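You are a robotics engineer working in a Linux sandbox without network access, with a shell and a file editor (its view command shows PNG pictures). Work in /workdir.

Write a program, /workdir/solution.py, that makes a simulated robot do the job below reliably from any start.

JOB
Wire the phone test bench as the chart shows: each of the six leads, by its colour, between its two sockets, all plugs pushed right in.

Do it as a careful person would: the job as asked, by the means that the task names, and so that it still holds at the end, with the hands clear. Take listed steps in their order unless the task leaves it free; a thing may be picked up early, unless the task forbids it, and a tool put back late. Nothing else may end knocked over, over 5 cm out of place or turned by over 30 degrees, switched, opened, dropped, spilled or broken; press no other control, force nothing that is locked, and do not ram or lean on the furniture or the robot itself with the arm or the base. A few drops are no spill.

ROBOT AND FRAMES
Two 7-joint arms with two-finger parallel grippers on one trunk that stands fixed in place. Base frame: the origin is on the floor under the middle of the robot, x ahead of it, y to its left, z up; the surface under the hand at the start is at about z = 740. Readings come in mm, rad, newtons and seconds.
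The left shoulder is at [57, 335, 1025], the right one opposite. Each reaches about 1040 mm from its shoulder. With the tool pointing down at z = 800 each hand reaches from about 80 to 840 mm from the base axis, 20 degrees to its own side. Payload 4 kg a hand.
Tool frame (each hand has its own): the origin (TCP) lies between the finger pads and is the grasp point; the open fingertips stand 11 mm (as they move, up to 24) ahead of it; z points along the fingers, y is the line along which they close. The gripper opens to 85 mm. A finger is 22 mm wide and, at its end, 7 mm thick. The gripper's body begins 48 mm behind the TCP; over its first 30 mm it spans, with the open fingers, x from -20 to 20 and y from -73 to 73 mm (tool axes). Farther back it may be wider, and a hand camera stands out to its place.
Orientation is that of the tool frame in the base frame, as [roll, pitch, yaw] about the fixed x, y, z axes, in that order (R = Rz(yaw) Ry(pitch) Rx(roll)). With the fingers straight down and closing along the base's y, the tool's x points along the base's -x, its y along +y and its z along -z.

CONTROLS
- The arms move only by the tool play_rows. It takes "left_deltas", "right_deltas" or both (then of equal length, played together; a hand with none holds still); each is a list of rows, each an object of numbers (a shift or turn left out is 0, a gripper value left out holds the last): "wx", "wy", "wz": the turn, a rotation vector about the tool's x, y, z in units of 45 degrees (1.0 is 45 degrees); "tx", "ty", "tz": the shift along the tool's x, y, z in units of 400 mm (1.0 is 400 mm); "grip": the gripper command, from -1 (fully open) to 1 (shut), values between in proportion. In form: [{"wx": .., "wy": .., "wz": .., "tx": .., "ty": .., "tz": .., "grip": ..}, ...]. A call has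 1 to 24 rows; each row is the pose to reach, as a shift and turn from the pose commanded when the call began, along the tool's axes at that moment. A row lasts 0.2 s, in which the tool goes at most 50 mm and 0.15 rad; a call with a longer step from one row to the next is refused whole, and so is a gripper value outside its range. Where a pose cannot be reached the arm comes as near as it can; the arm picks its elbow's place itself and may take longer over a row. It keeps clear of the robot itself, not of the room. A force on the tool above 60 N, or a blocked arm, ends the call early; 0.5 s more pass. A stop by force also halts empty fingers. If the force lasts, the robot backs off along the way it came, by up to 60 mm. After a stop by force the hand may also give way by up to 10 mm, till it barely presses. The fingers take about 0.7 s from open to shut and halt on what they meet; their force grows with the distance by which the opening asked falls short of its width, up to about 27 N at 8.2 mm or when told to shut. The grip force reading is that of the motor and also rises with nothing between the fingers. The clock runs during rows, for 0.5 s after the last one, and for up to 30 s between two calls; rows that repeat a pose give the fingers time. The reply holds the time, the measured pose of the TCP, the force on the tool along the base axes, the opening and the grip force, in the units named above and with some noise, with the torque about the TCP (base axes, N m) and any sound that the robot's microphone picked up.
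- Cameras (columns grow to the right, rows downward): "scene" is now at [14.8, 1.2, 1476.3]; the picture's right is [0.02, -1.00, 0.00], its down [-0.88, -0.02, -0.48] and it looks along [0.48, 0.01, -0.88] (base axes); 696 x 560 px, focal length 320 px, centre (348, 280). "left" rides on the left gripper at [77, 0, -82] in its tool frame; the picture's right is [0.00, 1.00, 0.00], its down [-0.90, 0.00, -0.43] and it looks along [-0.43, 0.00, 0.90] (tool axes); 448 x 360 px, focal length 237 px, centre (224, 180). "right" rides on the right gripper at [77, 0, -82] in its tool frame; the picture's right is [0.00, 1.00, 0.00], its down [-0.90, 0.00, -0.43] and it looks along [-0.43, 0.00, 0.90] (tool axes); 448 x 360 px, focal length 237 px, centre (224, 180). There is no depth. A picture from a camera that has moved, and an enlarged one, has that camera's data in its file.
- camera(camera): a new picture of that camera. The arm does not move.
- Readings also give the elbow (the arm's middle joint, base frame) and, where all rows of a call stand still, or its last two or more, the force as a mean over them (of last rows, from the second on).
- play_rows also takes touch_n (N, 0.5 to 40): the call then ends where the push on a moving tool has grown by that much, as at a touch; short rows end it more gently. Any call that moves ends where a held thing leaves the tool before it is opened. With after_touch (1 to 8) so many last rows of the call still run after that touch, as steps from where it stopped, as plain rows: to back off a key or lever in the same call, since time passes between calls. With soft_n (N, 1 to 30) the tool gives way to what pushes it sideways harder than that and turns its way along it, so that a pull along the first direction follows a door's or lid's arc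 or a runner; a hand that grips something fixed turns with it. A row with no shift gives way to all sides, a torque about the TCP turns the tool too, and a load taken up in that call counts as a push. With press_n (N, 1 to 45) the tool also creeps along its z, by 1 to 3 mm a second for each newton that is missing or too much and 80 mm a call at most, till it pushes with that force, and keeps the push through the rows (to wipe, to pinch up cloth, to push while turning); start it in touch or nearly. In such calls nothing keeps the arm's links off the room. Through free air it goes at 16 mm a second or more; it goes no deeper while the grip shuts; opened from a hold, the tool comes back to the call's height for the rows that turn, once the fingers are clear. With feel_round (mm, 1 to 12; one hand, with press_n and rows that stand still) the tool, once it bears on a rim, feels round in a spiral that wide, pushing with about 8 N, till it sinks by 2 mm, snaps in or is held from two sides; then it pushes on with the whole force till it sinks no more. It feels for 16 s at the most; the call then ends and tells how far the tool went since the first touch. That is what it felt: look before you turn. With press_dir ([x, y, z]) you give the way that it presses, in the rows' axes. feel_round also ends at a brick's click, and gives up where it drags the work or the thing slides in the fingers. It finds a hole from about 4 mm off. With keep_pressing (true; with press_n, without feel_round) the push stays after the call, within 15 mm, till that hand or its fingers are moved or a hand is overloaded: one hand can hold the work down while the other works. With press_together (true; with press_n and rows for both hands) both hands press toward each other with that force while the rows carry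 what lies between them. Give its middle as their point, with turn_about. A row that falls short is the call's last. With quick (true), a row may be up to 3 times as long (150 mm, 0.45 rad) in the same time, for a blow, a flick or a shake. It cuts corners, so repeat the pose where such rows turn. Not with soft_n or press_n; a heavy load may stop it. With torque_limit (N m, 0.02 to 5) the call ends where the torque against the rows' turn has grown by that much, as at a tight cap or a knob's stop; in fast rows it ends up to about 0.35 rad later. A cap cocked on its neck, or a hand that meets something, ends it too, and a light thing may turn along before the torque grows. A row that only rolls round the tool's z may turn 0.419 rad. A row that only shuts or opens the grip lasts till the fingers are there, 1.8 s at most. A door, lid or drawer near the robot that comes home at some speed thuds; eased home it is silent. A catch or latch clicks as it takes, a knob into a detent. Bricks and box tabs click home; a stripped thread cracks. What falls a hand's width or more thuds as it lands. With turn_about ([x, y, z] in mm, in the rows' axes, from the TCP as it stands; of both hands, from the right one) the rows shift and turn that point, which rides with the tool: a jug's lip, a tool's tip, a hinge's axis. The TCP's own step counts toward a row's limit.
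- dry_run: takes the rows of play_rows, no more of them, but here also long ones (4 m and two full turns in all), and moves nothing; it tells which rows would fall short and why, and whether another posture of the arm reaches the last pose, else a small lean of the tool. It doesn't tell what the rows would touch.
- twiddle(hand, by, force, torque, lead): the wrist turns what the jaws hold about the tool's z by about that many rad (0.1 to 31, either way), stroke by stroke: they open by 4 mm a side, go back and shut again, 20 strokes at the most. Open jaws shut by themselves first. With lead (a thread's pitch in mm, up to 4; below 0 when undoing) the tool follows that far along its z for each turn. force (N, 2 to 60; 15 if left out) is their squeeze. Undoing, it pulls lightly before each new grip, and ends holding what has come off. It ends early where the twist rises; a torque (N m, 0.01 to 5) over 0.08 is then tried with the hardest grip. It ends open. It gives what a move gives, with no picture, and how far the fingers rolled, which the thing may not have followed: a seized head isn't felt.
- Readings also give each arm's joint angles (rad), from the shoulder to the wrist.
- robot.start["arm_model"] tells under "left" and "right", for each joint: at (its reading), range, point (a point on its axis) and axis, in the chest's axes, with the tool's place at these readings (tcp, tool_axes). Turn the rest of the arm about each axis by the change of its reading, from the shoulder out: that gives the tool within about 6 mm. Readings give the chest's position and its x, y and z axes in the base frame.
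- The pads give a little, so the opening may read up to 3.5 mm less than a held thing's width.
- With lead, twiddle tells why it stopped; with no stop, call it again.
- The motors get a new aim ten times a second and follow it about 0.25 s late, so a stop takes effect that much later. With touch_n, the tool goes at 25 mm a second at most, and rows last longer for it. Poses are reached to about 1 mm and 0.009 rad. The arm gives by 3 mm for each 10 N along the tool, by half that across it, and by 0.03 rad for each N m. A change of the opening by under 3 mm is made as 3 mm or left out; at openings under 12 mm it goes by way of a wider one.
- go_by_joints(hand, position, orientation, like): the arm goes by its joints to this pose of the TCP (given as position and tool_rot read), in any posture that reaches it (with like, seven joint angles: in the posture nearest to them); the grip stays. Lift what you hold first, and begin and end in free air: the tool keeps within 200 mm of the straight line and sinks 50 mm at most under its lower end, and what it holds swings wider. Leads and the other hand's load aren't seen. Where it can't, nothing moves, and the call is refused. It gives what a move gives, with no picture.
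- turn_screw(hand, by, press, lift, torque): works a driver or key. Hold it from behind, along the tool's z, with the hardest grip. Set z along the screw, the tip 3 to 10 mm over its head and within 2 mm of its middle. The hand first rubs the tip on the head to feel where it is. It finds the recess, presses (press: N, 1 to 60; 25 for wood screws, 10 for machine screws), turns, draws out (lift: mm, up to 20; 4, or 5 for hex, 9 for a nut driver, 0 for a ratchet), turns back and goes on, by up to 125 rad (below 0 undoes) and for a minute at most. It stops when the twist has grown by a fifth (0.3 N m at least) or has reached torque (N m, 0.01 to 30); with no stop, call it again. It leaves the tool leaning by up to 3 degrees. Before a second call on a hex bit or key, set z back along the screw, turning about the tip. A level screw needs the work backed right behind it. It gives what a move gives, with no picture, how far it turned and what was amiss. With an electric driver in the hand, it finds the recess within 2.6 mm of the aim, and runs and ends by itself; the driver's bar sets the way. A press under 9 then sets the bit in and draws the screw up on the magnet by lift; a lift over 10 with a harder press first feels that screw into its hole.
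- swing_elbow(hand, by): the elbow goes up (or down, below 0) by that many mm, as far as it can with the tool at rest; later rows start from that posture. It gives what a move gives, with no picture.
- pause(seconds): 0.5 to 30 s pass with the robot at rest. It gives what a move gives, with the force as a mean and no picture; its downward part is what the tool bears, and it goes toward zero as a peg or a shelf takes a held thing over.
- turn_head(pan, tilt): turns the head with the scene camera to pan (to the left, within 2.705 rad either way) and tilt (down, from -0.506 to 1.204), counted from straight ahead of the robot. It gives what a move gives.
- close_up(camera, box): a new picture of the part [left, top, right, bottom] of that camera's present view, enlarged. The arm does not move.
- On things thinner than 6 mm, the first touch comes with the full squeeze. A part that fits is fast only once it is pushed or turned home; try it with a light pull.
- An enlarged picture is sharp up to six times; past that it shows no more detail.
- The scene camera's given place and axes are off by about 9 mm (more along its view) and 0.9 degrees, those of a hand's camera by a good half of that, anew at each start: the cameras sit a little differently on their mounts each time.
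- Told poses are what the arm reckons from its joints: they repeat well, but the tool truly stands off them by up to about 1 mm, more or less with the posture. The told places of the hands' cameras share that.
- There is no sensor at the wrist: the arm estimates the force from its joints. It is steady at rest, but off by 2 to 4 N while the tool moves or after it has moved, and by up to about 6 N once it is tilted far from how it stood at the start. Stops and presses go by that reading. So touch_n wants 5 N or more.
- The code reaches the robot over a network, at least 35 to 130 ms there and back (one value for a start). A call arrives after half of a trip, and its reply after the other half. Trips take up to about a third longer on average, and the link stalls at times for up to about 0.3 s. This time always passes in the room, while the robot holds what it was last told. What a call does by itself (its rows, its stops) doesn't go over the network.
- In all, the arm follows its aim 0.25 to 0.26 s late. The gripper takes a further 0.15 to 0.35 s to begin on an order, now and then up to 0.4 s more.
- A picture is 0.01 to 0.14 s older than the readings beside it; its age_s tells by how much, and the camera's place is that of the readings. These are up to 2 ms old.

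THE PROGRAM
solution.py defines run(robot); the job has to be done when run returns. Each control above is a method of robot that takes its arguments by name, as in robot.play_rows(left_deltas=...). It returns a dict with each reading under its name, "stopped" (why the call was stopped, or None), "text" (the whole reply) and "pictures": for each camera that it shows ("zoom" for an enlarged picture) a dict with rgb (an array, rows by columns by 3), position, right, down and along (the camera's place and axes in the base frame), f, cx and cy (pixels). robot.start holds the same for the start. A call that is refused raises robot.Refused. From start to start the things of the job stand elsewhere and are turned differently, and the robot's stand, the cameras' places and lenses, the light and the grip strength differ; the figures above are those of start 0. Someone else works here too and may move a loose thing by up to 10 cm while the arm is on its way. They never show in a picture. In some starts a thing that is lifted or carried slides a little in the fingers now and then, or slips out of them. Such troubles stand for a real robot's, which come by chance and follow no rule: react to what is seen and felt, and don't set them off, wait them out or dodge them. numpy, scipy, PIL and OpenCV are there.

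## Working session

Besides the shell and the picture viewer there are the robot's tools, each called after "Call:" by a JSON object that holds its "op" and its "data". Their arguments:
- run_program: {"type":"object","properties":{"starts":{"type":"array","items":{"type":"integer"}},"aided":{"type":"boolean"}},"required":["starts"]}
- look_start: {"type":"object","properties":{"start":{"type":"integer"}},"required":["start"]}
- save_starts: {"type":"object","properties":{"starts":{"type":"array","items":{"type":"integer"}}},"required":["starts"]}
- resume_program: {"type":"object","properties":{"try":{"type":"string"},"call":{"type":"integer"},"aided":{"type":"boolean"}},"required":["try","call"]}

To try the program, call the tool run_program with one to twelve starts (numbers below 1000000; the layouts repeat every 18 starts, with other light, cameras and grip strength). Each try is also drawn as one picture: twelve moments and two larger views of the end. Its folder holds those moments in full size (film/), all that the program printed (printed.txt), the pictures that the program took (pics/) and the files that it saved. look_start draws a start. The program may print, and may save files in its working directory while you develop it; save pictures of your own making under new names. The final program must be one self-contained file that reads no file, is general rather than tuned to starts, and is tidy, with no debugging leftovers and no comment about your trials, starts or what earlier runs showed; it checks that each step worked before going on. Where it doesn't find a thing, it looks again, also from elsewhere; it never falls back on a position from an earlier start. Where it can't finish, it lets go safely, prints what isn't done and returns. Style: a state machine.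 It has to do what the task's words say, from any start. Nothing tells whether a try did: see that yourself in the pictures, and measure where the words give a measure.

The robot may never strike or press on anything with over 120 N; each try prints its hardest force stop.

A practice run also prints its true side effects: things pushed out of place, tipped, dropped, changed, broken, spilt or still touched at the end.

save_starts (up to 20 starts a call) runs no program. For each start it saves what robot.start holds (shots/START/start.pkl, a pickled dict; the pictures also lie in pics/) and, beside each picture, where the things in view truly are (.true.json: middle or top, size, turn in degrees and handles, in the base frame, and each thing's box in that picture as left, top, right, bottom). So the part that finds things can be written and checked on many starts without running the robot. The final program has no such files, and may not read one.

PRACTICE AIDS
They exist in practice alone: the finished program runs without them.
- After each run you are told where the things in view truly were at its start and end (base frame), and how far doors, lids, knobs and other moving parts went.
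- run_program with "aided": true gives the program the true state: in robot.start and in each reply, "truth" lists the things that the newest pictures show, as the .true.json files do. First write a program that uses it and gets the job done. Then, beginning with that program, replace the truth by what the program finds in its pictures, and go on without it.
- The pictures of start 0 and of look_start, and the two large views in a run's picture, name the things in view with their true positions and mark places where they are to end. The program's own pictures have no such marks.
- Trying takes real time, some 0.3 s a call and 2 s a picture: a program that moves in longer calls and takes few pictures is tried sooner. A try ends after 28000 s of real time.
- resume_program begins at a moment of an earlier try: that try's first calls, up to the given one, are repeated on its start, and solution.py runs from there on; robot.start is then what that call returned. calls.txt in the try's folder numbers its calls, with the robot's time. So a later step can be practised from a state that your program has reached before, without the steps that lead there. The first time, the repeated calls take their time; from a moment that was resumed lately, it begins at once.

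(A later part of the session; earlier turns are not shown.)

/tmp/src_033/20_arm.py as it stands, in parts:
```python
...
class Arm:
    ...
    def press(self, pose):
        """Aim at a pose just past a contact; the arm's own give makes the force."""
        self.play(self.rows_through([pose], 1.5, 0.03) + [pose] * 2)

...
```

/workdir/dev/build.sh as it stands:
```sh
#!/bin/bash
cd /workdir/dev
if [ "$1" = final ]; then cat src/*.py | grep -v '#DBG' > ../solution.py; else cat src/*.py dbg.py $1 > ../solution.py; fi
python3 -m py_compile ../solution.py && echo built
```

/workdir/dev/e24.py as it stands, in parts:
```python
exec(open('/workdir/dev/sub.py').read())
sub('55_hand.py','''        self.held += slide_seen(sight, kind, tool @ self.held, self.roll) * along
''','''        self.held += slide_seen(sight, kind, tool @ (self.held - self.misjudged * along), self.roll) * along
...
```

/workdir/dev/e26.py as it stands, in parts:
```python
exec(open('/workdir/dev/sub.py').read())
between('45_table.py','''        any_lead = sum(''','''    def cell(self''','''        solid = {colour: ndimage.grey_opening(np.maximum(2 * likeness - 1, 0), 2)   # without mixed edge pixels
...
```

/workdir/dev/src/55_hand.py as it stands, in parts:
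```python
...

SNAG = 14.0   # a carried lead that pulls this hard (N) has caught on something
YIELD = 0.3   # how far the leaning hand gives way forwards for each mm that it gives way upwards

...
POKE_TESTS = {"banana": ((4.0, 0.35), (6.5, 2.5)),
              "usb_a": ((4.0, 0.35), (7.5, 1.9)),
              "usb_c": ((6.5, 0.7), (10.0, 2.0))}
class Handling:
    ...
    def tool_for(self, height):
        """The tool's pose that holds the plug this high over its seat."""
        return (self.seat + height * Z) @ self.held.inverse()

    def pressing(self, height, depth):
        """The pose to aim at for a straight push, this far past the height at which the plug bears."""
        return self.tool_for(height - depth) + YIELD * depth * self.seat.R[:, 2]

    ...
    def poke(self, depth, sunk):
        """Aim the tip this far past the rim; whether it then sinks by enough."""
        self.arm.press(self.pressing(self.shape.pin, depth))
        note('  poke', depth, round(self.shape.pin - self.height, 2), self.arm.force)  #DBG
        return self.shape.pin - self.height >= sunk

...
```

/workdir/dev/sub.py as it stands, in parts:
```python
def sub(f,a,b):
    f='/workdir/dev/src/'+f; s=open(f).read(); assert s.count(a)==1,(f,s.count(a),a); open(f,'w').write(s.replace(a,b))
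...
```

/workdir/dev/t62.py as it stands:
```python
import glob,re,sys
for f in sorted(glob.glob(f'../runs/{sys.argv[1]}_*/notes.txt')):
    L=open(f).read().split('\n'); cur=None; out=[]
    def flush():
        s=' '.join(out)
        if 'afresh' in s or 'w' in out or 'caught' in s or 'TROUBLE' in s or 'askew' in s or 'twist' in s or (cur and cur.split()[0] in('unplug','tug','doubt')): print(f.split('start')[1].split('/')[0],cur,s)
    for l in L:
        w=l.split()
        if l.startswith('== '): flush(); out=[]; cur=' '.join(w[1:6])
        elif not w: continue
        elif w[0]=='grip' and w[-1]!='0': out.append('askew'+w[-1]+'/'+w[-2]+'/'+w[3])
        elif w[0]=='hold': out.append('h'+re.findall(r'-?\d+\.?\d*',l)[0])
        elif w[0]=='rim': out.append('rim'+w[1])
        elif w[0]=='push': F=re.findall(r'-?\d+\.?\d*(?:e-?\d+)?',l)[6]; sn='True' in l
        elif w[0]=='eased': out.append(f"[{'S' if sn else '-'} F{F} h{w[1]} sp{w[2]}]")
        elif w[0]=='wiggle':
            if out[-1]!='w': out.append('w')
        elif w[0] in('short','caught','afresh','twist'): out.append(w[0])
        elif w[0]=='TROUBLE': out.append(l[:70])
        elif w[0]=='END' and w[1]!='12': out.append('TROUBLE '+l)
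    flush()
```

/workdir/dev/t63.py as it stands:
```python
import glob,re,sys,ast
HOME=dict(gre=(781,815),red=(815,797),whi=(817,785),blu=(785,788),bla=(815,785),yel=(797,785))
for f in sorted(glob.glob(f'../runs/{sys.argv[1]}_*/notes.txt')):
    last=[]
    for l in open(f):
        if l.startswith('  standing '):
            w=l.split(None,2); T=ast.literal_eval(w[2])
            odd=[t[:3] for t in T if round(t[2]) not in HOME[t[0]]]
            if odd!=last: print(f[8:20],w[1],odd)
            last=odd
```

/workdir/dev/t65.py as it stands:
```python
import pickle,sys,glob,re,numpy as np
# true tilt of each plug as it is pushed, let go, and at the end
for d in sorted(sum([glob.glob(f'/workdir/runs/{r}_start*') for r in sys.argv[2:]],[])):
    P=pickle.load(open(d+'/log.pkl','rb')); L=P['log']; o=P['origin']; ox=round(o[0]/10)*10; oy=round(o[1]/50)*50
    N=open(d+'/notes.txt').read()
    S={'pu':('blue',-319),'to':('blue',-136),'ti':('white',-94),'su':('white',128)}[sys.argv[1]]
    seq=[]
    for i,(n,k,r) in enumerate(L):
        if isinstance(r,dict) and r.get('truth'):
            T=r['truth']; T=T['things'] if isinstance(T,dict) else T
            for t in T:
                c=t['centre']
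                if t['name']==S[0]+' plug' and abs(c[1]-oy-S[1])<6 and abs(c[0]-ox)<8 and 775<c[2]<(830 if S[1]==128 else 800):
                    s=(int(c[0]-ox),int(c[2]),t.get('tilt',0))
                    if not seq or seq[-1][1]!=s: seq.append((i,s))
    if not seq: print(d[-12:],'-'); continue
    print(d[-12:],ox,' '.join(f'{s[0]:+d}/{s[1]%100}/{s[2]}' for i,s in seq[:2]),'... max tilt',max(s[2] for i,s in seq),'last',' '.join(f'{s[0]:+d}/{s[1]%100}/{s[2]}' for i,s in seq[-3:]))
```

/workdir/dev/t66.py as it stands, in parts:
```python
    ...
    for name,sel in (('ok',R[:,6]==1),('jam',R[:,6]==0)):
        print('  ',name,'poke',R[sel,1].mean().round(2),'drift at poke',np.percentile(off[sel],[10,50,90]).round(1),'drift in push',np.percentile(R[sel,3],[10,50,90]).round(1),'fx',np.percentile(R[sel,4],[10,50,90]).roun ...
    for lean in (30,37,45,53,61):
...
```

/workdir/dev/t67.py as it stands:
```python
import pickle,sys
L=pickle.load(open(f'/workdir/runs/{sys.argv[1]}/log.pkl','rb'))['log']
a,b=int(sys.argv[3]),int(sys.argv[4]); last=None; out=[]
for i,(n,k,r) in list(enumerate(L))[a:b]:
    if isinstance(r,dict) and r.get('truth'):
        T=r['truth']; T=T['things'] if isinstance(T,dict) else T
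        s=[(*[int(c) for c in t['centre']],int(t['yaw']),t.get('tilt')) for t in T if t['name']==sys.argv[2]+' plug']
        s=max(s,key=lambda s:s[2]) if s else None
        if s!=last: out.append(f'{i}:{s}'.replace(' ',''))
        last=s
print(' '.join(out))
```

View /tmp/a.png

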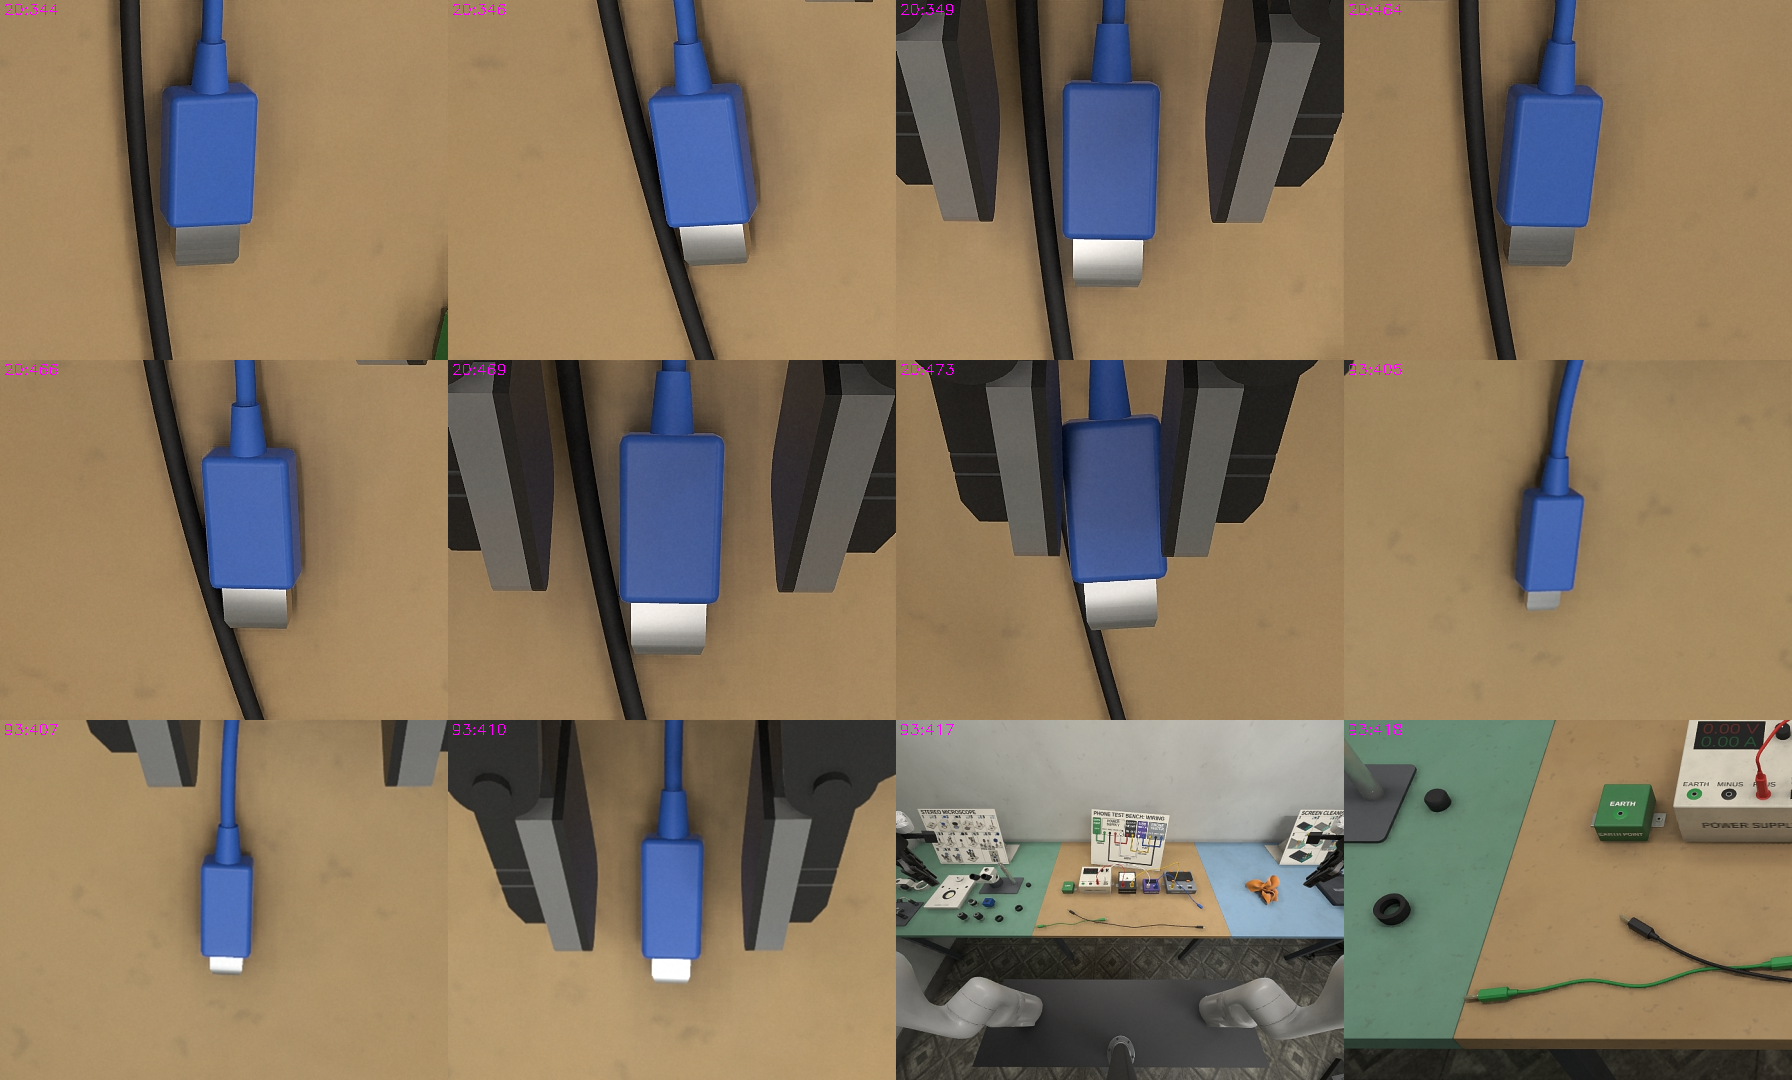

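```bash
cd /workdir/dev; cat > /tmp/e.py <<'EOF'
exec(open('/workdir/dev/sub.py').read())
f='55_hand.py'
sub(f,'''SNAG = 14.0   # a carried lead that pulls this hard (N) has caught on something
YIELD = 0.3   #''','''SNAG = 14.0    # a carried lead that pulls this hard (N) has caught on something
YIELD = 0.27   #''')
sub(f,'"usb_a": ((4.0, 0.35), (7.5, 1.9))','"usb_a": ((4.5, 0.35), (8.5, 1.9))')
sub(f,'''        """Aim the tip this far past the rim; whether it then sinks by enough."""
        self.arm.press(self.pressing(self.shape.pin, depth))
''','''        """Aim the tip this far past the rim; whether it then sinks by enough.  A round tip is let slide forwards."""
        pin = self.shape.pin
        self.arm.press(self.tool_for(pin - depth) if self.plug.kind == "banana" else self.pressing(pin, depth))
''')
sub(f,"        return self.shape.pin - self.height >= sunk","        return pin - self.height >= sunk")
EOF
python3 /tmp/e.py; ./build.sh; python3 lint.py | grep -v -E 'once|attrs' | cut -c1-80 | head -3; rm -rf /tmp/src_034; cp -r src /tmp/src_034; sed -i "s/        print('  ',name,'poke'/        if sel.any(): print('  ',name,'poke'/" t66.py
```

```text
built
long 1175         note('  free', frame.p - self.bench.origin, [round(heading_of(
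long 1297         note('  fine', pose.p - self.bench.origin, pose.R[2], round(sc
long 1354         note('  grip', transfer.lean, round(transfer.cost, 1), arm.gap
```

Call:
{"op": "run_program", "data": {"starts": [121,122,123,124,125,126,127,128,129,130,131,132], "aided": true}}

```text
start 121: the program ran to its end; ended at 1150 s after 656 calls; force stops 0; side effects: none; picture: runs/034_start121/film.png
truly, at the start (base frame, mm): black lead middle [512.0, -23.0, 742.0]; black plug middle [526.0, 296.0, 745.0], turned -3.0 degrees; black plug middle [494.0, -342.0, 745.0], turned 177.0 degrees; green lead middle [544.0, 223.0, 743.0]; green plug middle [554.0, 372.0, 745.0], turned -4.0 degrees; green plug middle [531.0, 74.0, 745.0], turned 176.0 degrees; white lead middle [532.0, -230.0, 742.0]; white plug middle [546.0, -39.0, 744.0], turned -4.0 degrees; white plug middle [516.0, -422.0, 744.0], turned 176.0 degrees; red lead middle [636.0, 239.0, 743.0]; red plug middle [655.0, 397.0, 745.0], turned -6.0 degrees; red plug middle [616.0, 80.0, 745.0], turned 177.0 degrees; blue lead middle [591.0, -179.0, 742.0]; blue plug middle [598.0, -2.0, 744.0], turned -2.0 degrees; blue plug middle [582.0, -354.0, 744.0], turned 178.0 degrees; yellow lead middle [632.0, 16.0, 744.0]
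truly, at the end (base frame, mm): black lead middle [701.0, -24.0, 812.0]; black plug middle [710.0, 207.0, 815.0], turned 134.0 degrees; black plug middle [710.0, -265.0, 785.0], turned 90.0 degrees; green lead middle [725.0, 311.0, 871.0]; green plug middle [710.0, 335.0, 781.0], turned 90.0 degrees; green plug middle [710.0, 245.0, 815.0], turned 90.0 degrees; white lead middle [712.0, 3.0, 840.0]; white plug middle [710.0, 128.0, 817.0], turned 90.0 degrees; white plug middle [710.0, -94.0, 785.0], turned 91.0 degrees; red lead middle [707.0, 107.0, 818.0]; red plug middle [710.0, 169.0, 815.0], turned 65.0 degrees; red plug middle [710.0, 39.0, 797.0], turned 90.0 degrees; blue lead middle [738.0, -230.0, 858.0]; blue plug middle [710.0, -136.0, 785.0], turned 91.0 degrees; blue plug middle [710.0, -319.0, 788.0], turned 89.0 degrees; yellow lead middle [743.0, -98.0, 868.0]

start 122: the program ran to its end; ended at 1321 s after 734 calls; force stops 0; side effects: none; picture: runs/034_start122/film.png
truly, at the start (base frame, mm): black lead middle [290.0, 148.0, 742.0]; black plug middle [292.0, 467.0, 745.0], turned -1.0 degrees; black plug middle [284.0, -172.0, 745.0], turned 179.0 degrees; green lead middle [351.0, 350.0, 743.0]; green plug middle [363.0, 499.0, 745.0], turned -5.0 degrees; green plug middle [337.0, 201.0, 745.0], turned 175.0 degrees; white lead middle [468.0, -191.0, 742.0]; white plug middle [463.0, 1.0, 744.0], turned 1.0 degrees; white plug middle [471.0, -383.0, 744.0], turned -179.0 degrees; red lead middle [413.0, 290.0, 743.0]; red plug middle [422.0, 449.0, 745.0], turned -4.0 degrees; red plug middle [402.0, 130.0, 745.0], turned 176.0 degrees; blue lead middle [384.0, -55.0, 742.0]; blue plug middle [334.0,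 115.0, 744.0], turned 16.0 degrees; blue plug middle [431.0, -225.0, 744.0], turned -164.0 degrees; yellow lead middle [442.0, 87.0, 742.0]
truly, at the end (base frame, mm): black lead middle [500.0, 27.0, 807.0]; black plug middle [510.0, 257.0, 815.0], turned 134.0 degrees; black plug middle [510.0, -215.0, 785.0], turned 90.0 degrees; green lead middle [520.0, 360.0, 874.0]; green plug middle [510.0, 385.0, 781.0], turned 40.0 degrees; green plug middle [510.0, 295.0, 815.0], turned 115.0 degrees; white lead middle [546.0, 55.0, 835.0]; white plug middle [509.0, 178.0, 817.0], turned 90.0 degrees; white plug middle [510.0, -44.0, 785.0], turned 90.0 degrees; red lead middle [510.0, 159.0, 821.0]; red plug middle [510.0, 219.0, 815.0], turned 90.0 degrees; red plug middle [510.0, 89.0, 797.0], turned 90.0 degrees; blue lead middle [554.0, -176.0, 813.0]; blue plug middle [510.0, -269.0, 788.0], turned 88.0 degrees; yellow lead middle [528.0, -80.0, 814.0]; yellow plug middle [510.0, 41.0, 797.0], turned 90.0 degrees

start 123: the program ran to its end; ended at 1343 s after 747 calls; force stops 0; side effects: none; picture: runs/034_start123/film.png
truly, at the start (base frame, mm): black lead middle [340.0, 43.0, 742.0]; black plug middle [331.0, 362.0, 745.0], turned 1.0 degrees; black plug middle [345.0, -277.0, 745.0], turned -179.0 degrees; green lead middle [394.0, 269.0, 743.0]; green plug middle [377.0, 417.0, 745.0], turned 6.0 degrees; green plug middle [410.0, 120.0, 745.0], turned -174.0 degrees; white lead middle [380.0, -150.0, 742.0]; white plug middle [376.0, 42.0, 744.0], turned 1.0 degrees; white plug middle [382.0, -342.0, 744.0], turned -179.0 degrees; red lead middle [462.0, 293.0, 743.0]; red plug middle [462.0, 452.0, 745.0], turned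 0.0 degrees; red plug middle [460.0, 133.0, 745.0], turned 180.0 degrees; blue lead middle [458.0, -184.0, 742.0]; blue plug middle [432.0, -9.0, 744.0], turned 8.0 degrees; blue plug middle [481.0, -358.0, 744.0], turned -172.0 degrees; yellow lead middle [510.0, 128.0, 742.0]
truly, at the end (base frame, mm): black lead middle [551.0, 27.0, 810.0]; black plug middle [560.0, 257.0, 815.0], turned 134.0 degrees; black plug middle [560.0, -215.0, 785.0], turned 90.0 degrees; green lead middle [569.0, 362.0, 873.0]; green plug middle [560.0, 385.0, 781.0], turned 65.0 degrees; green plug middle [560.0, 295.0, 815.0], turned 115.0 degrees; white lead middle [568.0, 68.0, 846.0]; white plug middle [560.0, 178.0, 817.0], turned 90.0 degrees; white plug middle [560.0, -44.0, 785.0], turned 91.0 degrees; red lead middle [594.0, 166.0, 862.0]; red plug middle [560.0, 219.0, 815.0], turned 115.0 degrees; red plug middle [560.0, 89.0, 797.0], turned 90.0 degrees; blue lead middle [572.0, -186.0, 807.0]; blue plug middle [560.0, -86.0, 785.0], turned 89.0 degrees; blue plug middle [560.0, -269.0, 788.0], turned 89.0 degrees; yellow lead middle [605.0, -55.0, 832.0]

start 124: the program ran to its end; ended at 1046 s after 605 calls; force stops 0; side effects: none; picture: runs/034_start124/film.png
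truly, at the start (base frame, mm): black lead middle [344.0, -107.0, 742.0]; black plug middle [346.0, 213.0, 745.0], turned -1.0 degrees; black plug middle [339.0, -426.0, 745.0], turned 179.0 degrees; green lead middle [372.0, 227.0, 743.0]; green plug middle [369.0, 376.0, 745.0], turned 1.0 degrees; green plug middle [374.0, 77.0, 745.0], turned -179.0 degrees; white lead middle [387.0, -249.0, 742.0]; white plug middle [392.0, -57.0, 744.0], turned -2.0 degrees; white plug middle [379.0, -441.0, 744.0], turned 178.0 degrees; red lead middle [457.0, 189.0, 743.0]; red plug middle [491.0, 345.0, 745.0], turned -13.0 degrees; red plug middle [420.0, 34.0, 745.0], turned 167.0 degrees; blue lead middle [481.0, -284.0, 742.0]; blue plug middle [435.0, -113.0, 744.0], turned 15.0 degrees; blue plug middle [524.0, -454.0, 744.0], turned -165.0 degrees; yellow lead middle [481.0, -54.0, 742.0]
truly, at the end (base frame, mm): black lead middle [550.0, -79.0, 806.0]; black plug middle [560.0, 157.0, 815.0], turned 90.0 degrees; black plug middle [560.0, -315.0, 785.0], turned 70.0 degrees; green lead middle [575.0, 260.0, 871.0]; green plug middle [560.0, 285.0, 781.0], turned 65.0 degrees; green plug middle [560.0, 195.0, 815.0], turned 90.0 degrees; white lead middle [568.0, -36.0, 827.0]; white plug middle [559.0, 78.0, 817.0], turned 90.0 degrees; white plug middle [560.0, -144.0, 785.0], turned 90.0 degrees; red lead middle [560.0, 60.0, 821.0]; red plug middle [560.0, 119.0, 815.0], turned 89.0 degrees; red plug middle [560.0, -11.0, 797.0], turned 90.0 degrees; blue lead middle [579.0, -282.0, 849.0]; blue plug middle [560.0, -186.0, 785.0], turned 91.0 degrees; blue plug middle [559.0, -369.0, 788.0], turned 89.0 degrees; yellow lead middle [593.0, -170.0, 874.0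]

start 125: the program ran to its end; ended at 1143 s after 671 calls; force stops 0; side effects: none; picture: runs/034_start125/film.png
truly, at the start (base frame, mm): black lead middle [519.0, 66.0, 742.0]; black plug middle [505.0, 385.0, 745.0], turned 2.0 degrees; black plug middle [531.0, -254.0, 745.0], turned -178.0 degrees; green lead middle [543.0, 247.0, 743.0]; green plug middle [550.0, 396.0, 745.0], turned -3.0 degrees; green plug middle [534.0, 97.0, 745.0], turned 177.0 degrees; white lead middle [587.0, -173.0, 742.0]; white plug middle [596.0, 18.0, 744.0], turned -3.0 degrees; white plug middle [576.0, -365.0, 744.0], turned 177.0 degrees; red lead middle [665.0, 176.0, 743.0]; red plug middle [660.0, 335.0, 745.0], turned 1.0 degrees; red plug middle [667.0, 16.0, 745.0], turned -179.0 degrees; blue lead middle [639.0, -234.0, 742.0]; blue plug middle [607.0, -60.0, 746.0], turned 12.0 degrees; blue plug middle [668.0, -408.0, 744.0], turned -169.0 degrees; yellow lead middle [656.0, -2.0, 742.0]
truly, at the end (base frame, mm): black lead middle [701.0, -23.0, 809.0]; black plug middle [710.0, 207.0, 815.0], turned 135.0 degrees; black plug middle [710.0, -265.0, 785.0], turned 90.0 degrees; green lead middle [725.0, 311.0, 871.0]; green plug middle [710.0, 335.0, 781.0], turned 89.0 degrees; green plug middle [710.0, 245.0, 815.0], turned 91.0 degrees; white lead middle [714.0, 14.0, 841.0]; white plug middle [710.0, 128.0, 817.0], turned 90.0 degrees; white plug middle [710.0, -93.0, 785.0], turned 91.0 degrees; red lead middle [744.0, 98.0, 869.0]; red plug middle [710.0, 169.0, 815.0], turned 90.0 degrees; red plug middle [710.0, 39.0, 797.0], turned 135.0 degrees; blue lead middle [735.0, -228.0, 865.0]; blue plug middle [710.0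, -136.0, 785.0], turned 91.0 degrees; blue plug middle [710.0, -319.0, 788.0], turned 90.0 degrees; yellow lead middle [756.0, -106.0, 835.0]

start 126: the program ran to its end; ended at 1125 s after 661 calls; force stops 0; side effects: none; picture: runs/034_start126/film.png
truly, at the start (base frame, mm): black lead middle [305.0, 21.0, 742.0]; black plug middle [310.0, 341.0, 745.0], turned -1.0 degrees; black plug middle [296.0, -298.0, 745.0], turned 179.0 degrees; green lead middle [342.0, 235.0, 743.0]; green plug middle [347.0, 384.0, 745.0], turned -2.0 degrees; green plug middle [335.0, 85.0, 745.0], turned 178.0 degrees; white lead middle [365.0, -236.0, 742.0]; white plug middle [355.0, -45.0, 744.0], turned 3.0 degrees; white plug middle [374.0, -428.0, 744.0], turned -177.0 degrees; red lead middle [443.0, 232.0, 744.0]; red plug middle [448.0, 386.0, 745.0], turned -19.0 degrees; red plug middle [484.0, 82.0, 746.0], turned -167.0 degrees; blue lead middle [393.0, -162.0, 742.0]; blue plug middle [390.0, 15.0, 744.0], turned 1.0 degrees; blue plug middle [394.0, -338.0, 744.0], turned -179.0 degrees; yellow lead middle [450.0, 78.0, 742.0]
truly, at the end (base frame, mm): black lead middle [502.0, -24.0, 811.0]; black plug middle [510.0, 207.0, 815.0], turned 135.0 degrees; black plug middle [510.0, -265.0, 785.0], turned 66.0 degrees; green lead middle [518.0, 311.0, 873.0]; green plug middle [510.0, 335.0, 781.0], turned 41.0 degrees; green plug middle [510.0, 245.0, 815.0], turned 115.0 degrees; white lead middle [538.0, 2.0, 872.0]; white plug middle [510.0, 128.0, 817.0], turned 90.0 degrees; white plug middle [510.0, -94.0, 785.0], turned 90.0 degrees; red lead middle [545.0, 110.0, 864.0]; red plug middle [510.0, 169.0, 815.0], turned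 115.0 degrees; red plug middle [510.0, 39.0, 797.0], turned -180.0 degrees; blue lead middle [553.0, -231.0, 811.0]; blue plug middle [510.0, -136.0, 785.0], turned 91.0 degrees; blue plug middle [511.0, -319.0, 788.0], turned 91.0 degrees; yellow lead middle [551.0, -101.0, 835.0]

start 127: the program ran to its end; ended at 1584 s after 833 calls; force stops 0; side effects: none; picture: runs/034_start127/film.png
truly, at the start (base frame, mm): black lead middle [306.0, -31.0, 742.0]; black plug middle [286.0, 288.0, 745.0], turned 3.0 degrees; black plug middle [322.0, -350.0, 745.0], turned -177.0 degrees; green lead middle [345.0, 117.0, 743.0]; green plug middle [344.0, 266.0, 745.0], turned 0.0 degrees; green plug middle [344.0, -33.0, 745.0], turned 180.0 degrees; white lead middle [460.0, -323.0, 742.0]; white plug middle [454.0, -131.0, 744.0], turned 1.0 degrees; white plug middle [463.0, -515.0, 744.0], turned -179.0 degrees; red lead middle [438.0, 175.0, 743.0]; red plug middle [414.0, 332.0, 745.0], turned 8.0 degrees; red plug middle [461.0, 17.0, 745.0], turned -172.0 degrees; blue lead middle [385.0, -309.0, 742.0]; blue plug middle [381.0, -133.0, 744.0], turned 1.0 degrees; blue plug middle [386.0, -485.0, 744.0], turned -179.0 degrees; yellow lead middle [430.0, -91.0, 742.0]
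truly, at the end (base frame, mm): black lead middle [500.0, -126.0, 808.0]; black plug middle [510.0, 107.0, 815.0], turned 91.0 degrees; black plug middle [510.0, -365.0, 785.0], turned 114.0 degrees; green lead middle [521.0, 213.0, 872.0]; green plug middle [510.0, 235.0, 781.0], turned 115.0 degrees; green plug middle [510.0, 145.0, 815.0], turned 115.0 degrees; white lead middle [516.0, -81.0, 823.0]; white plug middle [510.0, 28.0, 817.0], turned 89.0 degrees; white plug middle [510.0, -195.0, 785.0], turned 90.0 degrees; red lead middle [537.0, 20.0, 836.0]; red plug middle [510.0, 69.0, 815.0], turned 90.0 degrees; red plug middle [510.0, -61.0, 797.0], turned 179.0 degrees; blue lead middle [548.0, -322.0, 813.0]; blue plug middle [510.0, -236.0, 785.0], turned 88.0 degrees; blue plug middle [510.0, -419.0, 788.0], turned 88.0 degrees; yellow lead middle [555.0, -200.0, 820.0]

start 128: the program ran to its end; ended at 1196 s after 635 calls; force stops 0; side effects: none; picture: runs/034_start128/film.png
truly, at the start (base frame, mm): black lead middle [494.0, 32.0, 742.0]; black plug middle [483.0, 352.0, 745.0], turned 2.0 degrees; black plug middle [502.0, -287.0, 745.0], turned -178.0 degrees; green lead middle [579.0, 255.0, 743.0]; green plug middle [580.0, 404.0, 745.0], turned -1.0 degrees; green plug middle [577.0, 105.0, 745.0], turned 179.0 degrees; white lead middle [521.0, -203.0, 742.0]; white plug middle [524.0, -12.0, 744.0], turned -1.0 degrees; white plug middle [514.0, -395.0, 744.0], turned 179.0 degrees; red lead middle [594.0, 172.0, 743.0]; red plug middle [597.0, 331.0, 745.0], turned -1.0 degrees; red plug middle [590.0, 12.0, 745.0], turned 179.0 degrees; blue lead middle [637.0, -240.0, 742.0]; blue plug middle [654.0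, -65.0, 744.0], turned -3.0 degrees; blue plug middle [616.0, -414.0, 744.0], turned 174.0 degrees; yellow lead middle [638.0, -89.0, 743.0]
truly, at the end (base frame, mm): black lead middle [701.0, -74.0, 809.0]; black plug middle [710.0, 157.0, 815.0], turned 136.0 degrees; black plug middle [710.0, -315.0, 785.0], turned 90.0 degrees; green lead middle [719.0, 263.0, 872.0]; green plug middle [710.0, 285.0, 781.0], turned 90.0 degrees; green plug middle [710.0, 195.0, 815.0], turned 116.0 degrees; white lead middle [719.0, -38.0, 827.0]; white plug middle [710.0, 78.0, 817.0], turned 90.0 degrees; white plug middle [710.0, -144.0, 785.0], turned 90.0 degrees; red lead middle [711.0, 60.0, 822.0]; red plug middle [710.0, 119.0, 815.0], turned 90.0 degrees; red plug middle [710.0, -11.0, 797.0], turned 90.0 degrees; blue lead middle [751.0, -275.0, 811.0]; blue plug middle [710.0, -186.0, 785.0], turned 90.0 degrees; blue plug middle [710.0, -369.0, 788.0], turned 89.0 degrees; yellow lead middle [756.0, -159.0, 807.0]

start 129: the program ran to its end; ended at 1024 s after 606 calls; force stops 0; side effects: none; picture: runs/034_start129/film.png
truly, at the start (base frame, mm): black lead middle [408.0, -59.0, 743.0]; black plug middle [474.0, 247.0, 745.0], turned -32.0 degrees; black plug middle [392.0, -377.0, 745.0], turned 178.0 degrees; green lead middle [414.0, 234.0, 743.0]; green plug middle [394.0, 382.0, 745.0], turned 7.0 degrees; green plug middle [432.0, 86.0, 745.0], turned -173.0 degrees; white lead middle [437.0, -273.0, 742.0]; white plug middle [431.0, -82.0, 744.0], turned 2.0 degrees; white plug middle [441.0, -466.0, 744.0], turned -179.0 degrees; red lead middle [520.0, 68.0, 744.0]; red plug middle [481.0, 220.0, 745.0],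 turned -1.0 degrees; red plug middle [579.0, -79.0, 745.0], turned -162.0 degrees; blue lead middle [511.0, -181.0, 742.0]; blue plug middle [498.0, -5.0, 744.0], turned 4.0 degrees; blue plug middle [514.0, -357.0, 744.0], turned -180.0 degrees; yellow lead middle [542.0, -48.0, 742.0]
truly, at the end (base frame, mm): black lead middle [600.0, -79.0, 806.0]; black plug middle [610.0, 157.0, 815.0], turned 90.0 degrees; black plug middle [610.0, -315.0, 785.0], turned 47.0 degrees; green lead middle [624.0, 261.0, 871.0]; green plug middle [610.0, 285.0, 781.0], turned 115.0 degrees; green plug middle [610.0, 195.0, 815.0], turned 90.0 degrees; white lead middle [612.0, -42.0, 840.0]; white plug middle [610.0, 78.0, 817.0], turned 90.0 degrees; white plug middle [610.0, -144.0, 785.0], turned 90.0 degrees; red lead middle [642.0, 45.0, 870.0]; red plug middle [610.0, 119.0, 815.0], turned 90.0 degrees; red plug middle [610.0, -11.0, 797.0], turned 134.0 degrees; blue lead middle [624.0, -270.0, 868.0]; blue plug middle [610.0, -186.0, 785.0], turned 90.0 degrees; blue plug middle [610.0, -369.0, 788.0], turned 89.0 degrees; yellow lead middle [658.0, -157.0, 817.0]

start 130: the program ran to its end; ended at 1098 s after 638 calls; force stops 0; side effects: none; picture: runs/034_start130/film.png
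truly, at the start (base frame, mm): black lead middle [367.0, -35.0, 743.0]; black plug middle [354.0, 284.0, 745.0], turned -2.0 degrees; black plug middle [378.0, -355.0, 745.0], turned -178.0 degrees; green lead middle [367.0, 194.0, 743.0]; green plug middle [396.0, 341.0, 745.0], turned -11.0 degrees; green plug middle [337.0, 48.0, 745.0], turned 170.0 degrees; white lead middle [400.0, -238.0, 742.0]; white plug middle [394.0, -46.0, 744.0], turned 1.0 degrees; white plug middle [403.0, -430.0, 744.0], turned -179.0 degrees; red lead middle [485.0, 191.0, 743.0]; red plug middle [521.0, 346.0, 745.0], turned -13.0 degrees; red plug middle [447.0, 36.0, 745.0], turned 167.0 degrees; blue lead middle [473.0, -308.0, 742.0]; blue plug middle [436.0, -135.0, 744.0], turned 12.0 degrees; blue plug middle [507.0, -481.0, 744.0], turned -168.0 degrees; yellow lead middle [494.0, -33.0, 742.0]
truly, at the end (base frame, mm): black lead middle [550.0, -126.0, 805.0]; black plug middle [560.0, 107.0, 815.0], turned 90.0 degrees; black plug middle [560.0, -365.0, 785.0], turned 90.0 degrees; green lead middle [577.0, 210.0, 870.0]; green plug middle [560.0, 235.0, 781.0], turned 116.0 degrees; green plug middle [560.0, 145.0, 815.0], turned 90.0 degrees; white lead middle [569.0, -86.0, 828.0]; white plug middle [560.0, 28.0, 817.0], turned 90.0 degrees; white plug middle [561.0, -195.0, 785.0], turned 90.0 degrees; red lead middle [561.0, 10.0, 821.0]; red plug middle [560.0, 69.0, 815.0], turned 89.0 degrees; red plug middle [560.0, -61.0, 797.0], turned 90.0 degrees; blue lead middle [603.0, -327.0, 810.0]; blue plug middle [560.0, -236.0, 785.0], turned 91.0 degrees; blue plug middle [560.0, -419.0, 788.0], turned 89.0 degrees; yellow lead middle [606.0, -203.0, 828.0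]

start 131: the program ran to its end; ended at 1044 s after 623 calls; force stops 0; side effects: none; picture: runs/034_start131/film.png
truly, at the start (base frame, mm): black lead middle [310.0, -94.0, 742.0]; black plug middle [360.0, 217.0, 746.0], turned -30.0 degrees; black plug middle [296.0, -414.0, 745.0], turned 179.0 degrees; green lead middle [326.0, 225.0, 743.0]; green plug middle [326.0, 375.0, 745.0], turned -1.0 degrees; green plug middle [313.0, 78.0, 749.0], turned 168.0 degrees; white lead middle [348.0, -237.0, 742.0]; white plug middle [338.0, -45.0, 744.0], turned -2.0 degrees; white plug middle [371.0, -427.0, 744.0], turned -172.0 degrees; red lead middle [357.0, 150.0, 743.0]; red plug middle [309.0, 302.0, 746.0], turned 17.0 degrees; red plug middle [405.0, -3.0, 745.0], turned -163.0 degrees; blue lead middle [454.0, -226.0, 742.0]; blue plug middle [460.0, -49.0, 744.0], turned -2.0 degrees; blue plug middle [445.0, -402.0, 744.0], turned 178.0 degrees; yellow lead middle [420.0, 36.0, 742.0]
truly, at the end (base frame, mm): black lead middle [500.0, -79.0, 807.0]; black plug middle [510.0, 157.0, 815.0], turned 90.0 degrees; black plug middle [510.0, -315.0, 785.0], turned 45.0 degrees; green lead middle [516.0, 261.0, 874.0]; green plug middle [510.0, 285.0, 781.0], turned 40.0 degrees; green plug middle [510.0, 195.0, 815.0], turned 115.0 degrees; white lead middle [551.0, -40.0, 866.0]; white plug middle [510.0, 78.0, 817.0], turned 90.0 degrees; white plug middle [510.0, -144.0, 785.0], turned 90.0 degrees; red lead middle [511.0, 56.0, 834.0]; red plug middle [510.0, 119.0, 815.0], turned 90.0 degrees; red plug middle [510.0, -11.0, 797.0], turned 90.0 degrees; blue lead middle [547.0, -284.0, 844.0]; blue plug middle [510.0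, -186.0, 785.0], turned 89.0 degrees; blue plug middle [510.0, -369.0, 788.0], turned 88.0 degrees; yellow lead middle [557.0, -152.0, 850.0]

start 132: the program ran to its end; ended at 1053 s after 617 calls; force stops 0; side effects: none; picture: runs/034_start132/film.png
truly, at the start (base frame, mm): black lead middle [363.0, -82.0, 742.0]; black plug middle [352.0, 237.0, 745.0], turned 2.0 degrees; black plug middle [371.0, -402.0, 745.0], turned -178.0 degrees; green lead middle [410.0, 195.0, 743.0]; green plug middle [395.0, 343.0, 745.0], turned 5.0 degrees; green plug middle [423.0, 45.0, 745.0], turned -175.0 degrees; white lead middle [491.0, -320.0, 742.0]; white plug middle [514.0, -130.0, 744.0], turned -7.0 degrees; white plug middle [466.0, -511.0, 744.0], turned 173.0 degrees; red lead middle [478.0, 170.0, 743.0]; red plug middle [484.0, 329.0, 745.0], turned -3.0 degrees; red plug middle [469.0, 10.0, 745.0], turned 177.0 degrees; blue lead middle [438.0, -276.0, 742.0]; blue plug middle [437.0, -99.0, 744.0], turned 0.0 degrees; blue plug middle [437.0, -451.0, 744.0], turned -180.0 degrees; yellow lead middle [498.0, 7.0, 742.0]
truly, at the end (base frame, mm): black lead middle [549.0, -126.0, 807.0]; black plug middle [560.0, 107.0, 815.0], turned 89.0 degrees; black plug middle [560.0, -365.0, 785.0], turned 70.0 degrees; green lead middle [576.0, 210.0, 871.0]; green plug middle [560.0, 235.0, 781.0], turned 115.0 degrees; green plug middle [560.0, 145.0, 815.0], turned 90.0 degrees; white lead middle [571.0, -93.0, 824.0]; white plug middle [559.0, 28.0, 817.0], turned 90.0 degrees; white plug middle [560.0, -194.0, 785.0], turned 90.0 degrees; red lead middle [585.0, 7.0, 878.0]; red plug middle [560.0, 69.0, 815.0], turned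 90.0 degrees; red plug middle [560.0, -61.0, 797.0], turned 142.0 degrees; blue lead middle [588.0, -325.0, 855.0]; blue plug middle [560.0, -235.0, 785.0], turned 90.0 degrees; blue plug middle [559.0, -419.0, 788.0], turned 89.0 degrees; yellow lead middle [605.0, -203.0, 837.0]
```

```bash
cd /workdir/dev; python3 t66.py 034 | grep -v lean; python3 t62.py 034 | grep -v -E '\[- F[0-9.]+ h[0-9.]+ sp[-0-9.]+\]( h[-0-9.]+)? w \[S [^]]*\]( h[-0-9.]+)?$' | cut -c1-200; python3 t63.py 034; for s in pu to ti su; do python3 t65.py $s 034 | awk '{print $3,$8,$NF}' | tr '\n' '|'; echo; done; grep -h PRINT ../runs/034*/notes.txt | sort | uniq -c
```

```text
B 96 jam 8
   ok poke 0.12 drift at poke [-1.4 -0.6  0. ] drift in push [-0.1  0.2  0.6] fx [-2.3 -0.7  1.6]
   jam poke 0.75 drift at poke [-2.1 -0.7 -0. ] drift in push [-0.8  0.1  1.3] fx [-2.4 -1.2  1.3]
   pokes {-1.5: (1, 0), 0.0: (85, 6), 1.5: (8, 0), 3.0: (2, 2)}
A 36 jam 4
   ok poke 0.0 drift at poke [-0.5 -0.1  0.3] drift in push [-0.1  0.2  1.2] fx [-1.9 -0.2  1.5]
   jam poke -0.38 drift at poke [-1.4 -0.3  1. ] drift in push [-0.   0.1  0.7] fx [-3.  -2.3 -0.2]
   pokes {-1.5: (2, 1), 0.0: (33, 3), 1.5: (1, 0)}
C 12 jam 1
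   ok poke 0.0 drift at poke [-0.3  0.   0.5] drift in push [-0.3  0.2  0.9] fx [-2.3 -0.6  1.5]
   jam poke -1.5 drift at poke [-0.1 -0.1 -0.1] drift in push [0.1 0.1 0.1] fx [1. 1. 1.]
   pokes {-1.5: (2, 1), 0.0: (9, 0), 1.5: (1, 0)}
122 yellow phone plus left 37 h0.5 TROUBLE there is no room to lay out the yellow lead 160
122 unplug blue call 216 405.8 h-0.25 h0.25 h0. rim0.4 [S F15. h-0.09 sp-0.05]
123 yellow phone plus left 30 h0.75 h1.75 rim0.09 [- F19.8 h4.3 sp-0.15] h3.25 w [S F7.4 h-3.27 sp-0.04] h-4.5 w [S F16.1 h0.45 sp0.1] h-0.5 w [S F15.1 h0.61 sp0.34] h-0.5
123 yellow meter out right 45 TROUBLE something is in the fingers' way 236
123 yellow meter out right 45 TROUBLE something is in the fingers' way 254
126 white tester in left 45 h0.75 TROUBLE the left arm did not arrive: stopped in row 5 (left hand): the
126 unplug blue call 392 674.1 h0. h0.5 h0. rim0.14 [S F16.9 h-0.35 sp-0.08] h-0.25
127 red supply plus right 45 h-0.75 h-0.25 rim2.52 [- F19.4 h1.69 sp-0.11] h-4.5 afresh h-0.25 [S F14.8 h-0.65 sp-0.08]
127 red meter in left 30 h1.25 h-0.25 rim-13.21 TROUBLE the red plug does not meet its socket 164
127 unplug red call 172 311.6 h1.5 h0.25 h0. rim-1.99 [S F15.4 h-0.62 sp0.14]
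127 blue tester out right 61 TROUBLE the plug has moved 475
127 blue tester out right 61 TROUBLE the fingers stand 0.0 mm apart on a plug of 8.9 mm 595
128 black supply minus left 53 TROUBLE the left arm did not arrive: stopped in row 6 (left hand): the
130 white tester in left 45 h0. h-0.5 rim0.27 [- F16.5 h7.02 sp0.41] w [- F21.3 h0.1 sp-3.71] h1.25
131 tug blue right [ -61.71 
034_start127 169 [('red', -151, 783.0)]
034_start127 220 []
-1/97/0 5 +0/88/2|-1/96/2 4 +0/88/1|-1/97/0 4 +0/88/0|-1/97/0 4 -1/88/2|+4/98/0 2 +0/88/0|+2/95/4 6 +1/88/3|+2/95/1 4 +0/88/1|-1/97/1 4 +0/88/0|+0/96/3 3 +0/88/0|+3/95/0 3 +0/88/1|-1/97/1 1 +0/88/0|-1/97/1 6 -1/88/3|
+0/96/1 3 +0/85/0|-1/95/1 4 +0/85/1|-1/95/4 4 +0/85/0|+0/95/1 2 +0/85/0|-1/96/0 1 +0/85/0|+0/94/1 2 +0/85/0|+0/95/0 7 +0/85/1|+0/94/0 1 +0/85/0|-1/95/1 4 +0/85/1|+1/94/1 2 +0/85/0|+0/94/1 1 +0/85/0|-2/96/1 5 +0/85/2|
-1/96/1 5 +0/85/0|-1/95/1 2 +0/85/0|+1/94/0 1 +0/85/0|+0/94/3 3 +0/85/0|-3/96/2 6 +0/85/0|+1/94/0 2 +0/85/0|+2/94/0 5 +0/85/3|-1/94/0 2 +0/85/0|+0/95/2 3 +0/85/1|+1/95/6 8 +1/85/4|+0/94/0 1 +0/85/0|-1/96/1 4 +0/85/1|
-1/28/2 5 +0/17/1|-1/27/0 4 -1/17/2|+0/28/0 3 +0/17/1|-1/27/1 6 -1/17/2|-1/28/1 2 +0/17/0|+0/26/1 4 +0/17/1|+3/26/1 2 +0/17/2|-1/27/1 2 +0/17/0|+0/27/1 2 +0/17/0|+0/26/2 2 +0/17/0|+0/27/1 1 +0/17/0|-1/28/0 4 -1/17/2|
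      1 PRINT    refused go_by_joints it found no way there; nothing moved
      1 PRINT    stopped 147 play_rows stopped in row 3 (left hand): the held thing left the tool; the commanded pose is now the measured one
      1 PRINT    stopped 203 play_rows stopped in row 7 (right hand): the force on the tool changed by as much as was asked; the commanded pose now lies on the row's line, as far along as the tool got
      1 PRINT    stopped 236 play_rows stopped in row 7 (right hand): the force on the tool changed by as much as was asked; the commanded pose now lies on the row's line, as far along as the tool got
      1 PRINT    stopped 254 play_rows stopped in row 7 (right hand): the force on the tool changed by as much as was asked; the commanded pose now lies on the row's line, as far along as the tool got
      1 PRINT    stopped 297 play_rows stopped in row 5 (left hand): the held thing left the tool; the commanded pose is now the measured one
      1 PRINT    stopped 572 play_rows stopped in row 6 (left hand): the held thing left the tool; the commanded pose is now the measured one
     12 PRINT All twelve plugs are in.
      2 PRINT something is in the fingers' way
      1 PRINT the fingers stand 0.0 mm apart on a plug of 8.9 mm
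      1 PRINT the left arm did not arrive: stopped in row 5 (left hand): the held thing left the tool; the commanded pose is now the measured one
      1 PRINT the left arm did not arrive: stopped in row 6 (left hand): the held thing left the tool; the commanded pose is now the measured one
      1 PRINT the plug has moved
      1 PRINT the red plug does not meet its socket
      1 PRINT there is no room to lay out the yellow lead
```

```bash
cd /workdir/dev; grep -A60 '== white tester in' ../runs/034_start130/notes.txt | sed '/standing/q' | grep -v '  push' | cut -c1-110 | tail -22; python3 t67.py 034_start127 red 125 170 | cut -c1-1200;  grep -A16 '== red meter in left 30' ../runs/034_start127/notes.txt | cut -c1-150 | head -14
```

```text
  grip 45 1.3 16.3 [ 0.46 -0.45  0.  ] 0.95 None [ 6.65 -0.   33.91] roll 1 0
  hold [0.   1.09 0.  ] 1.1 16.3 [-1.1 -3.  -2. ]
  crowd 0 1
  hold [-0.5   0.13  0.  ] 1.2 16.1 [-1.1 -3.5  0.8]
  socket [-0.21  0.78  0.  ] 0.9
  rim 0.27 [-0.7 -3.4 -0.4]
  poke 4.5 1.46 [ 2.4 -3.9  4.9]
  poke 8.5 2.0 [ 1.1 -2.2  9. ]
  found 0 0.0 -1.3
  eased 7.02 0.41
  wiggle Y -4 5.3 [ 0.6  1.8 10.2] False
  wiggle Y 0 4.6 [1.5 2.2 9.5] False
  wiggle X 4 4.8 [-0.8  3.4 11.4] False
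  wiggle X 0 4.6 [-0.4  2.  11.1] False
  wiggle Y 4 4.2 [-0.9  2.2 12.8] False
  wiggle Y 0 4.4 [-0.7  4.  11.8] False
  wiggle X -4 4.0 [-0.1  1.3 11.7] False
  wiggle X 0 4.0 [ 1.1  3.5 12. ] False
  eased 0.1 -3.71
  hold [1.25 0.   0.  ] 1.2 16.1 [-0.7 -3.3 -5.4]
  withdraw [-0.71 -0.    0.71] None [ 0.6 -3.1  0. ]
  standing 345 [('red', 69, 815.0, [788.0, 841.0]), ('whi', 28, 817.0, [795.0, 839.0]), ('red', -61, 797.0, [7
125:(510,69,815,88,0) 140:(484,-47,826,88,3) 141:(511,-60,844,88,3) 144:(509,-65,820,88,3) 145:(510,69,815,88,0)
== red meter in left 30 2.2 [-104.6    24.09    5.5 ] -135 floor 4.4 call 126 235.7
  fine [-102.69   24.09    3.01] [-0.04  0.09  1.  ] 0.67 moved [ 1.91 -0.   -2.49] flat 4.207951962549714 0.5
  grip 30 2.2 9.6 [0.85 0.91 0.  ] 0.55 None [ 9.65  0.   36.08] roll 5 0
  hold [ 1.25 -0.84  0.  ] 0.4 9.6 [ 0.4 -2.  -0.7]
  crowd 0 1
  hold [-0.25  0.32  0.  ] 0.4 9.6 [-2.9 -1.7  0.3]
  socket [ 1.04  1.11 -0.  ] 0.94
PRINT    stopped 147 play_rows stopped in row 3 (left hand): the held thing left the tool; the commanded pose is now the measured one
  rim -13.21 [-2.4 -1.7 -0.1]
PRINT the red plug does not meet its socket
TROUBLE the red plug does not meet its socket 164
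  withdraw [-0.79  0.37  0.5 ] None [-2.8 -3.4 -0.5]
  standing 169 [('red', 69, 815.0, [788.0, 841.0]), ('red', -151, 783.0, [767.0, 798.0])]
plugs {'red': [[72.0, -70.0, 6.0, -115, 0.93]]}
```

```bash
cd /workdir/dev; ./build.sh final; python3 lint.py | tail -5; grep -n -i -E 'DBG|note\(|open\(|pickle|truth|trial' ../solution.py; rm -rf /tmp/src_035; cp -r src /tmp/src_035; cp ../solution.py /tmp/solution_035.py; diff /tmp/solution_031.py ../solution.py
```

```text
built
once __add__
once __matmul__
once __sub__
attrs never read set()
1220c1220,1221
< SNAG = 14.0   # a carried lead that pulls this hard (N) has caught on something
---
> SNAG = 14.0    # a carried lead that pulls this hard (N) has caught on something
> YIELD = 0.27   # how far the leaning hand gives way forwards for each mm that it gives way upwards
1227c1228
<               "usb_a": ((4.0, 0.35), (7.5, 1.9)),
---
>               "usb_a": ((4.5, 0.35), (8.5, 1.9)),
1424a1426,1429
>     def pressing(self, height, depth):
>         """The pose to aim at for a straight push, this far past the height at which the plug bears."""
>         return self.tool_for(height - depth) + YIELD * depth * self.seat.R[:, 2]
> 
1517,1519c1522,1525
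<         """Aim the tip this far past the rim; whether it then sinks by enough."""
<         self.arm.press(self.tool_for(self.shape.pin - depth))
<         return self.shape.pin - self.height >= sunk
---
>         """Aim the tip this far past the rim; whether it then sinks by enough.  A round tip is let slide forwards."""
>         pin = self.shape.pin
>         self.arm.press(self.tool_for(pin - depth) if self.plug.kind == "banana" else self.pressing(pin, depth))
>         return pin - self.height >= sunk
1537c1543
<             self.arm.press(self.tool_for(height - 3))
---
>             self.arm.press(self.pressing(height, 3))
1541c1547
<         arm, give = self.arm, np.zeros(3)
---
>         arm, give, bearing = self.arm, np.zeros(3), min(self.height, 4)
1543c1549
<             pose = self.tool_for(height) + give
---
>             pose = self.pressing(bearing, bearing - height) + give
1545c1551
<             force = arm.force - self.unloaded
---
>             force, bearing = arm.force - self.unloaded, self.height
1565c1571
<                     arm.press(self.tool_for(height - depth))
---
>                     arm.press(self.pressing(height, depth))
```

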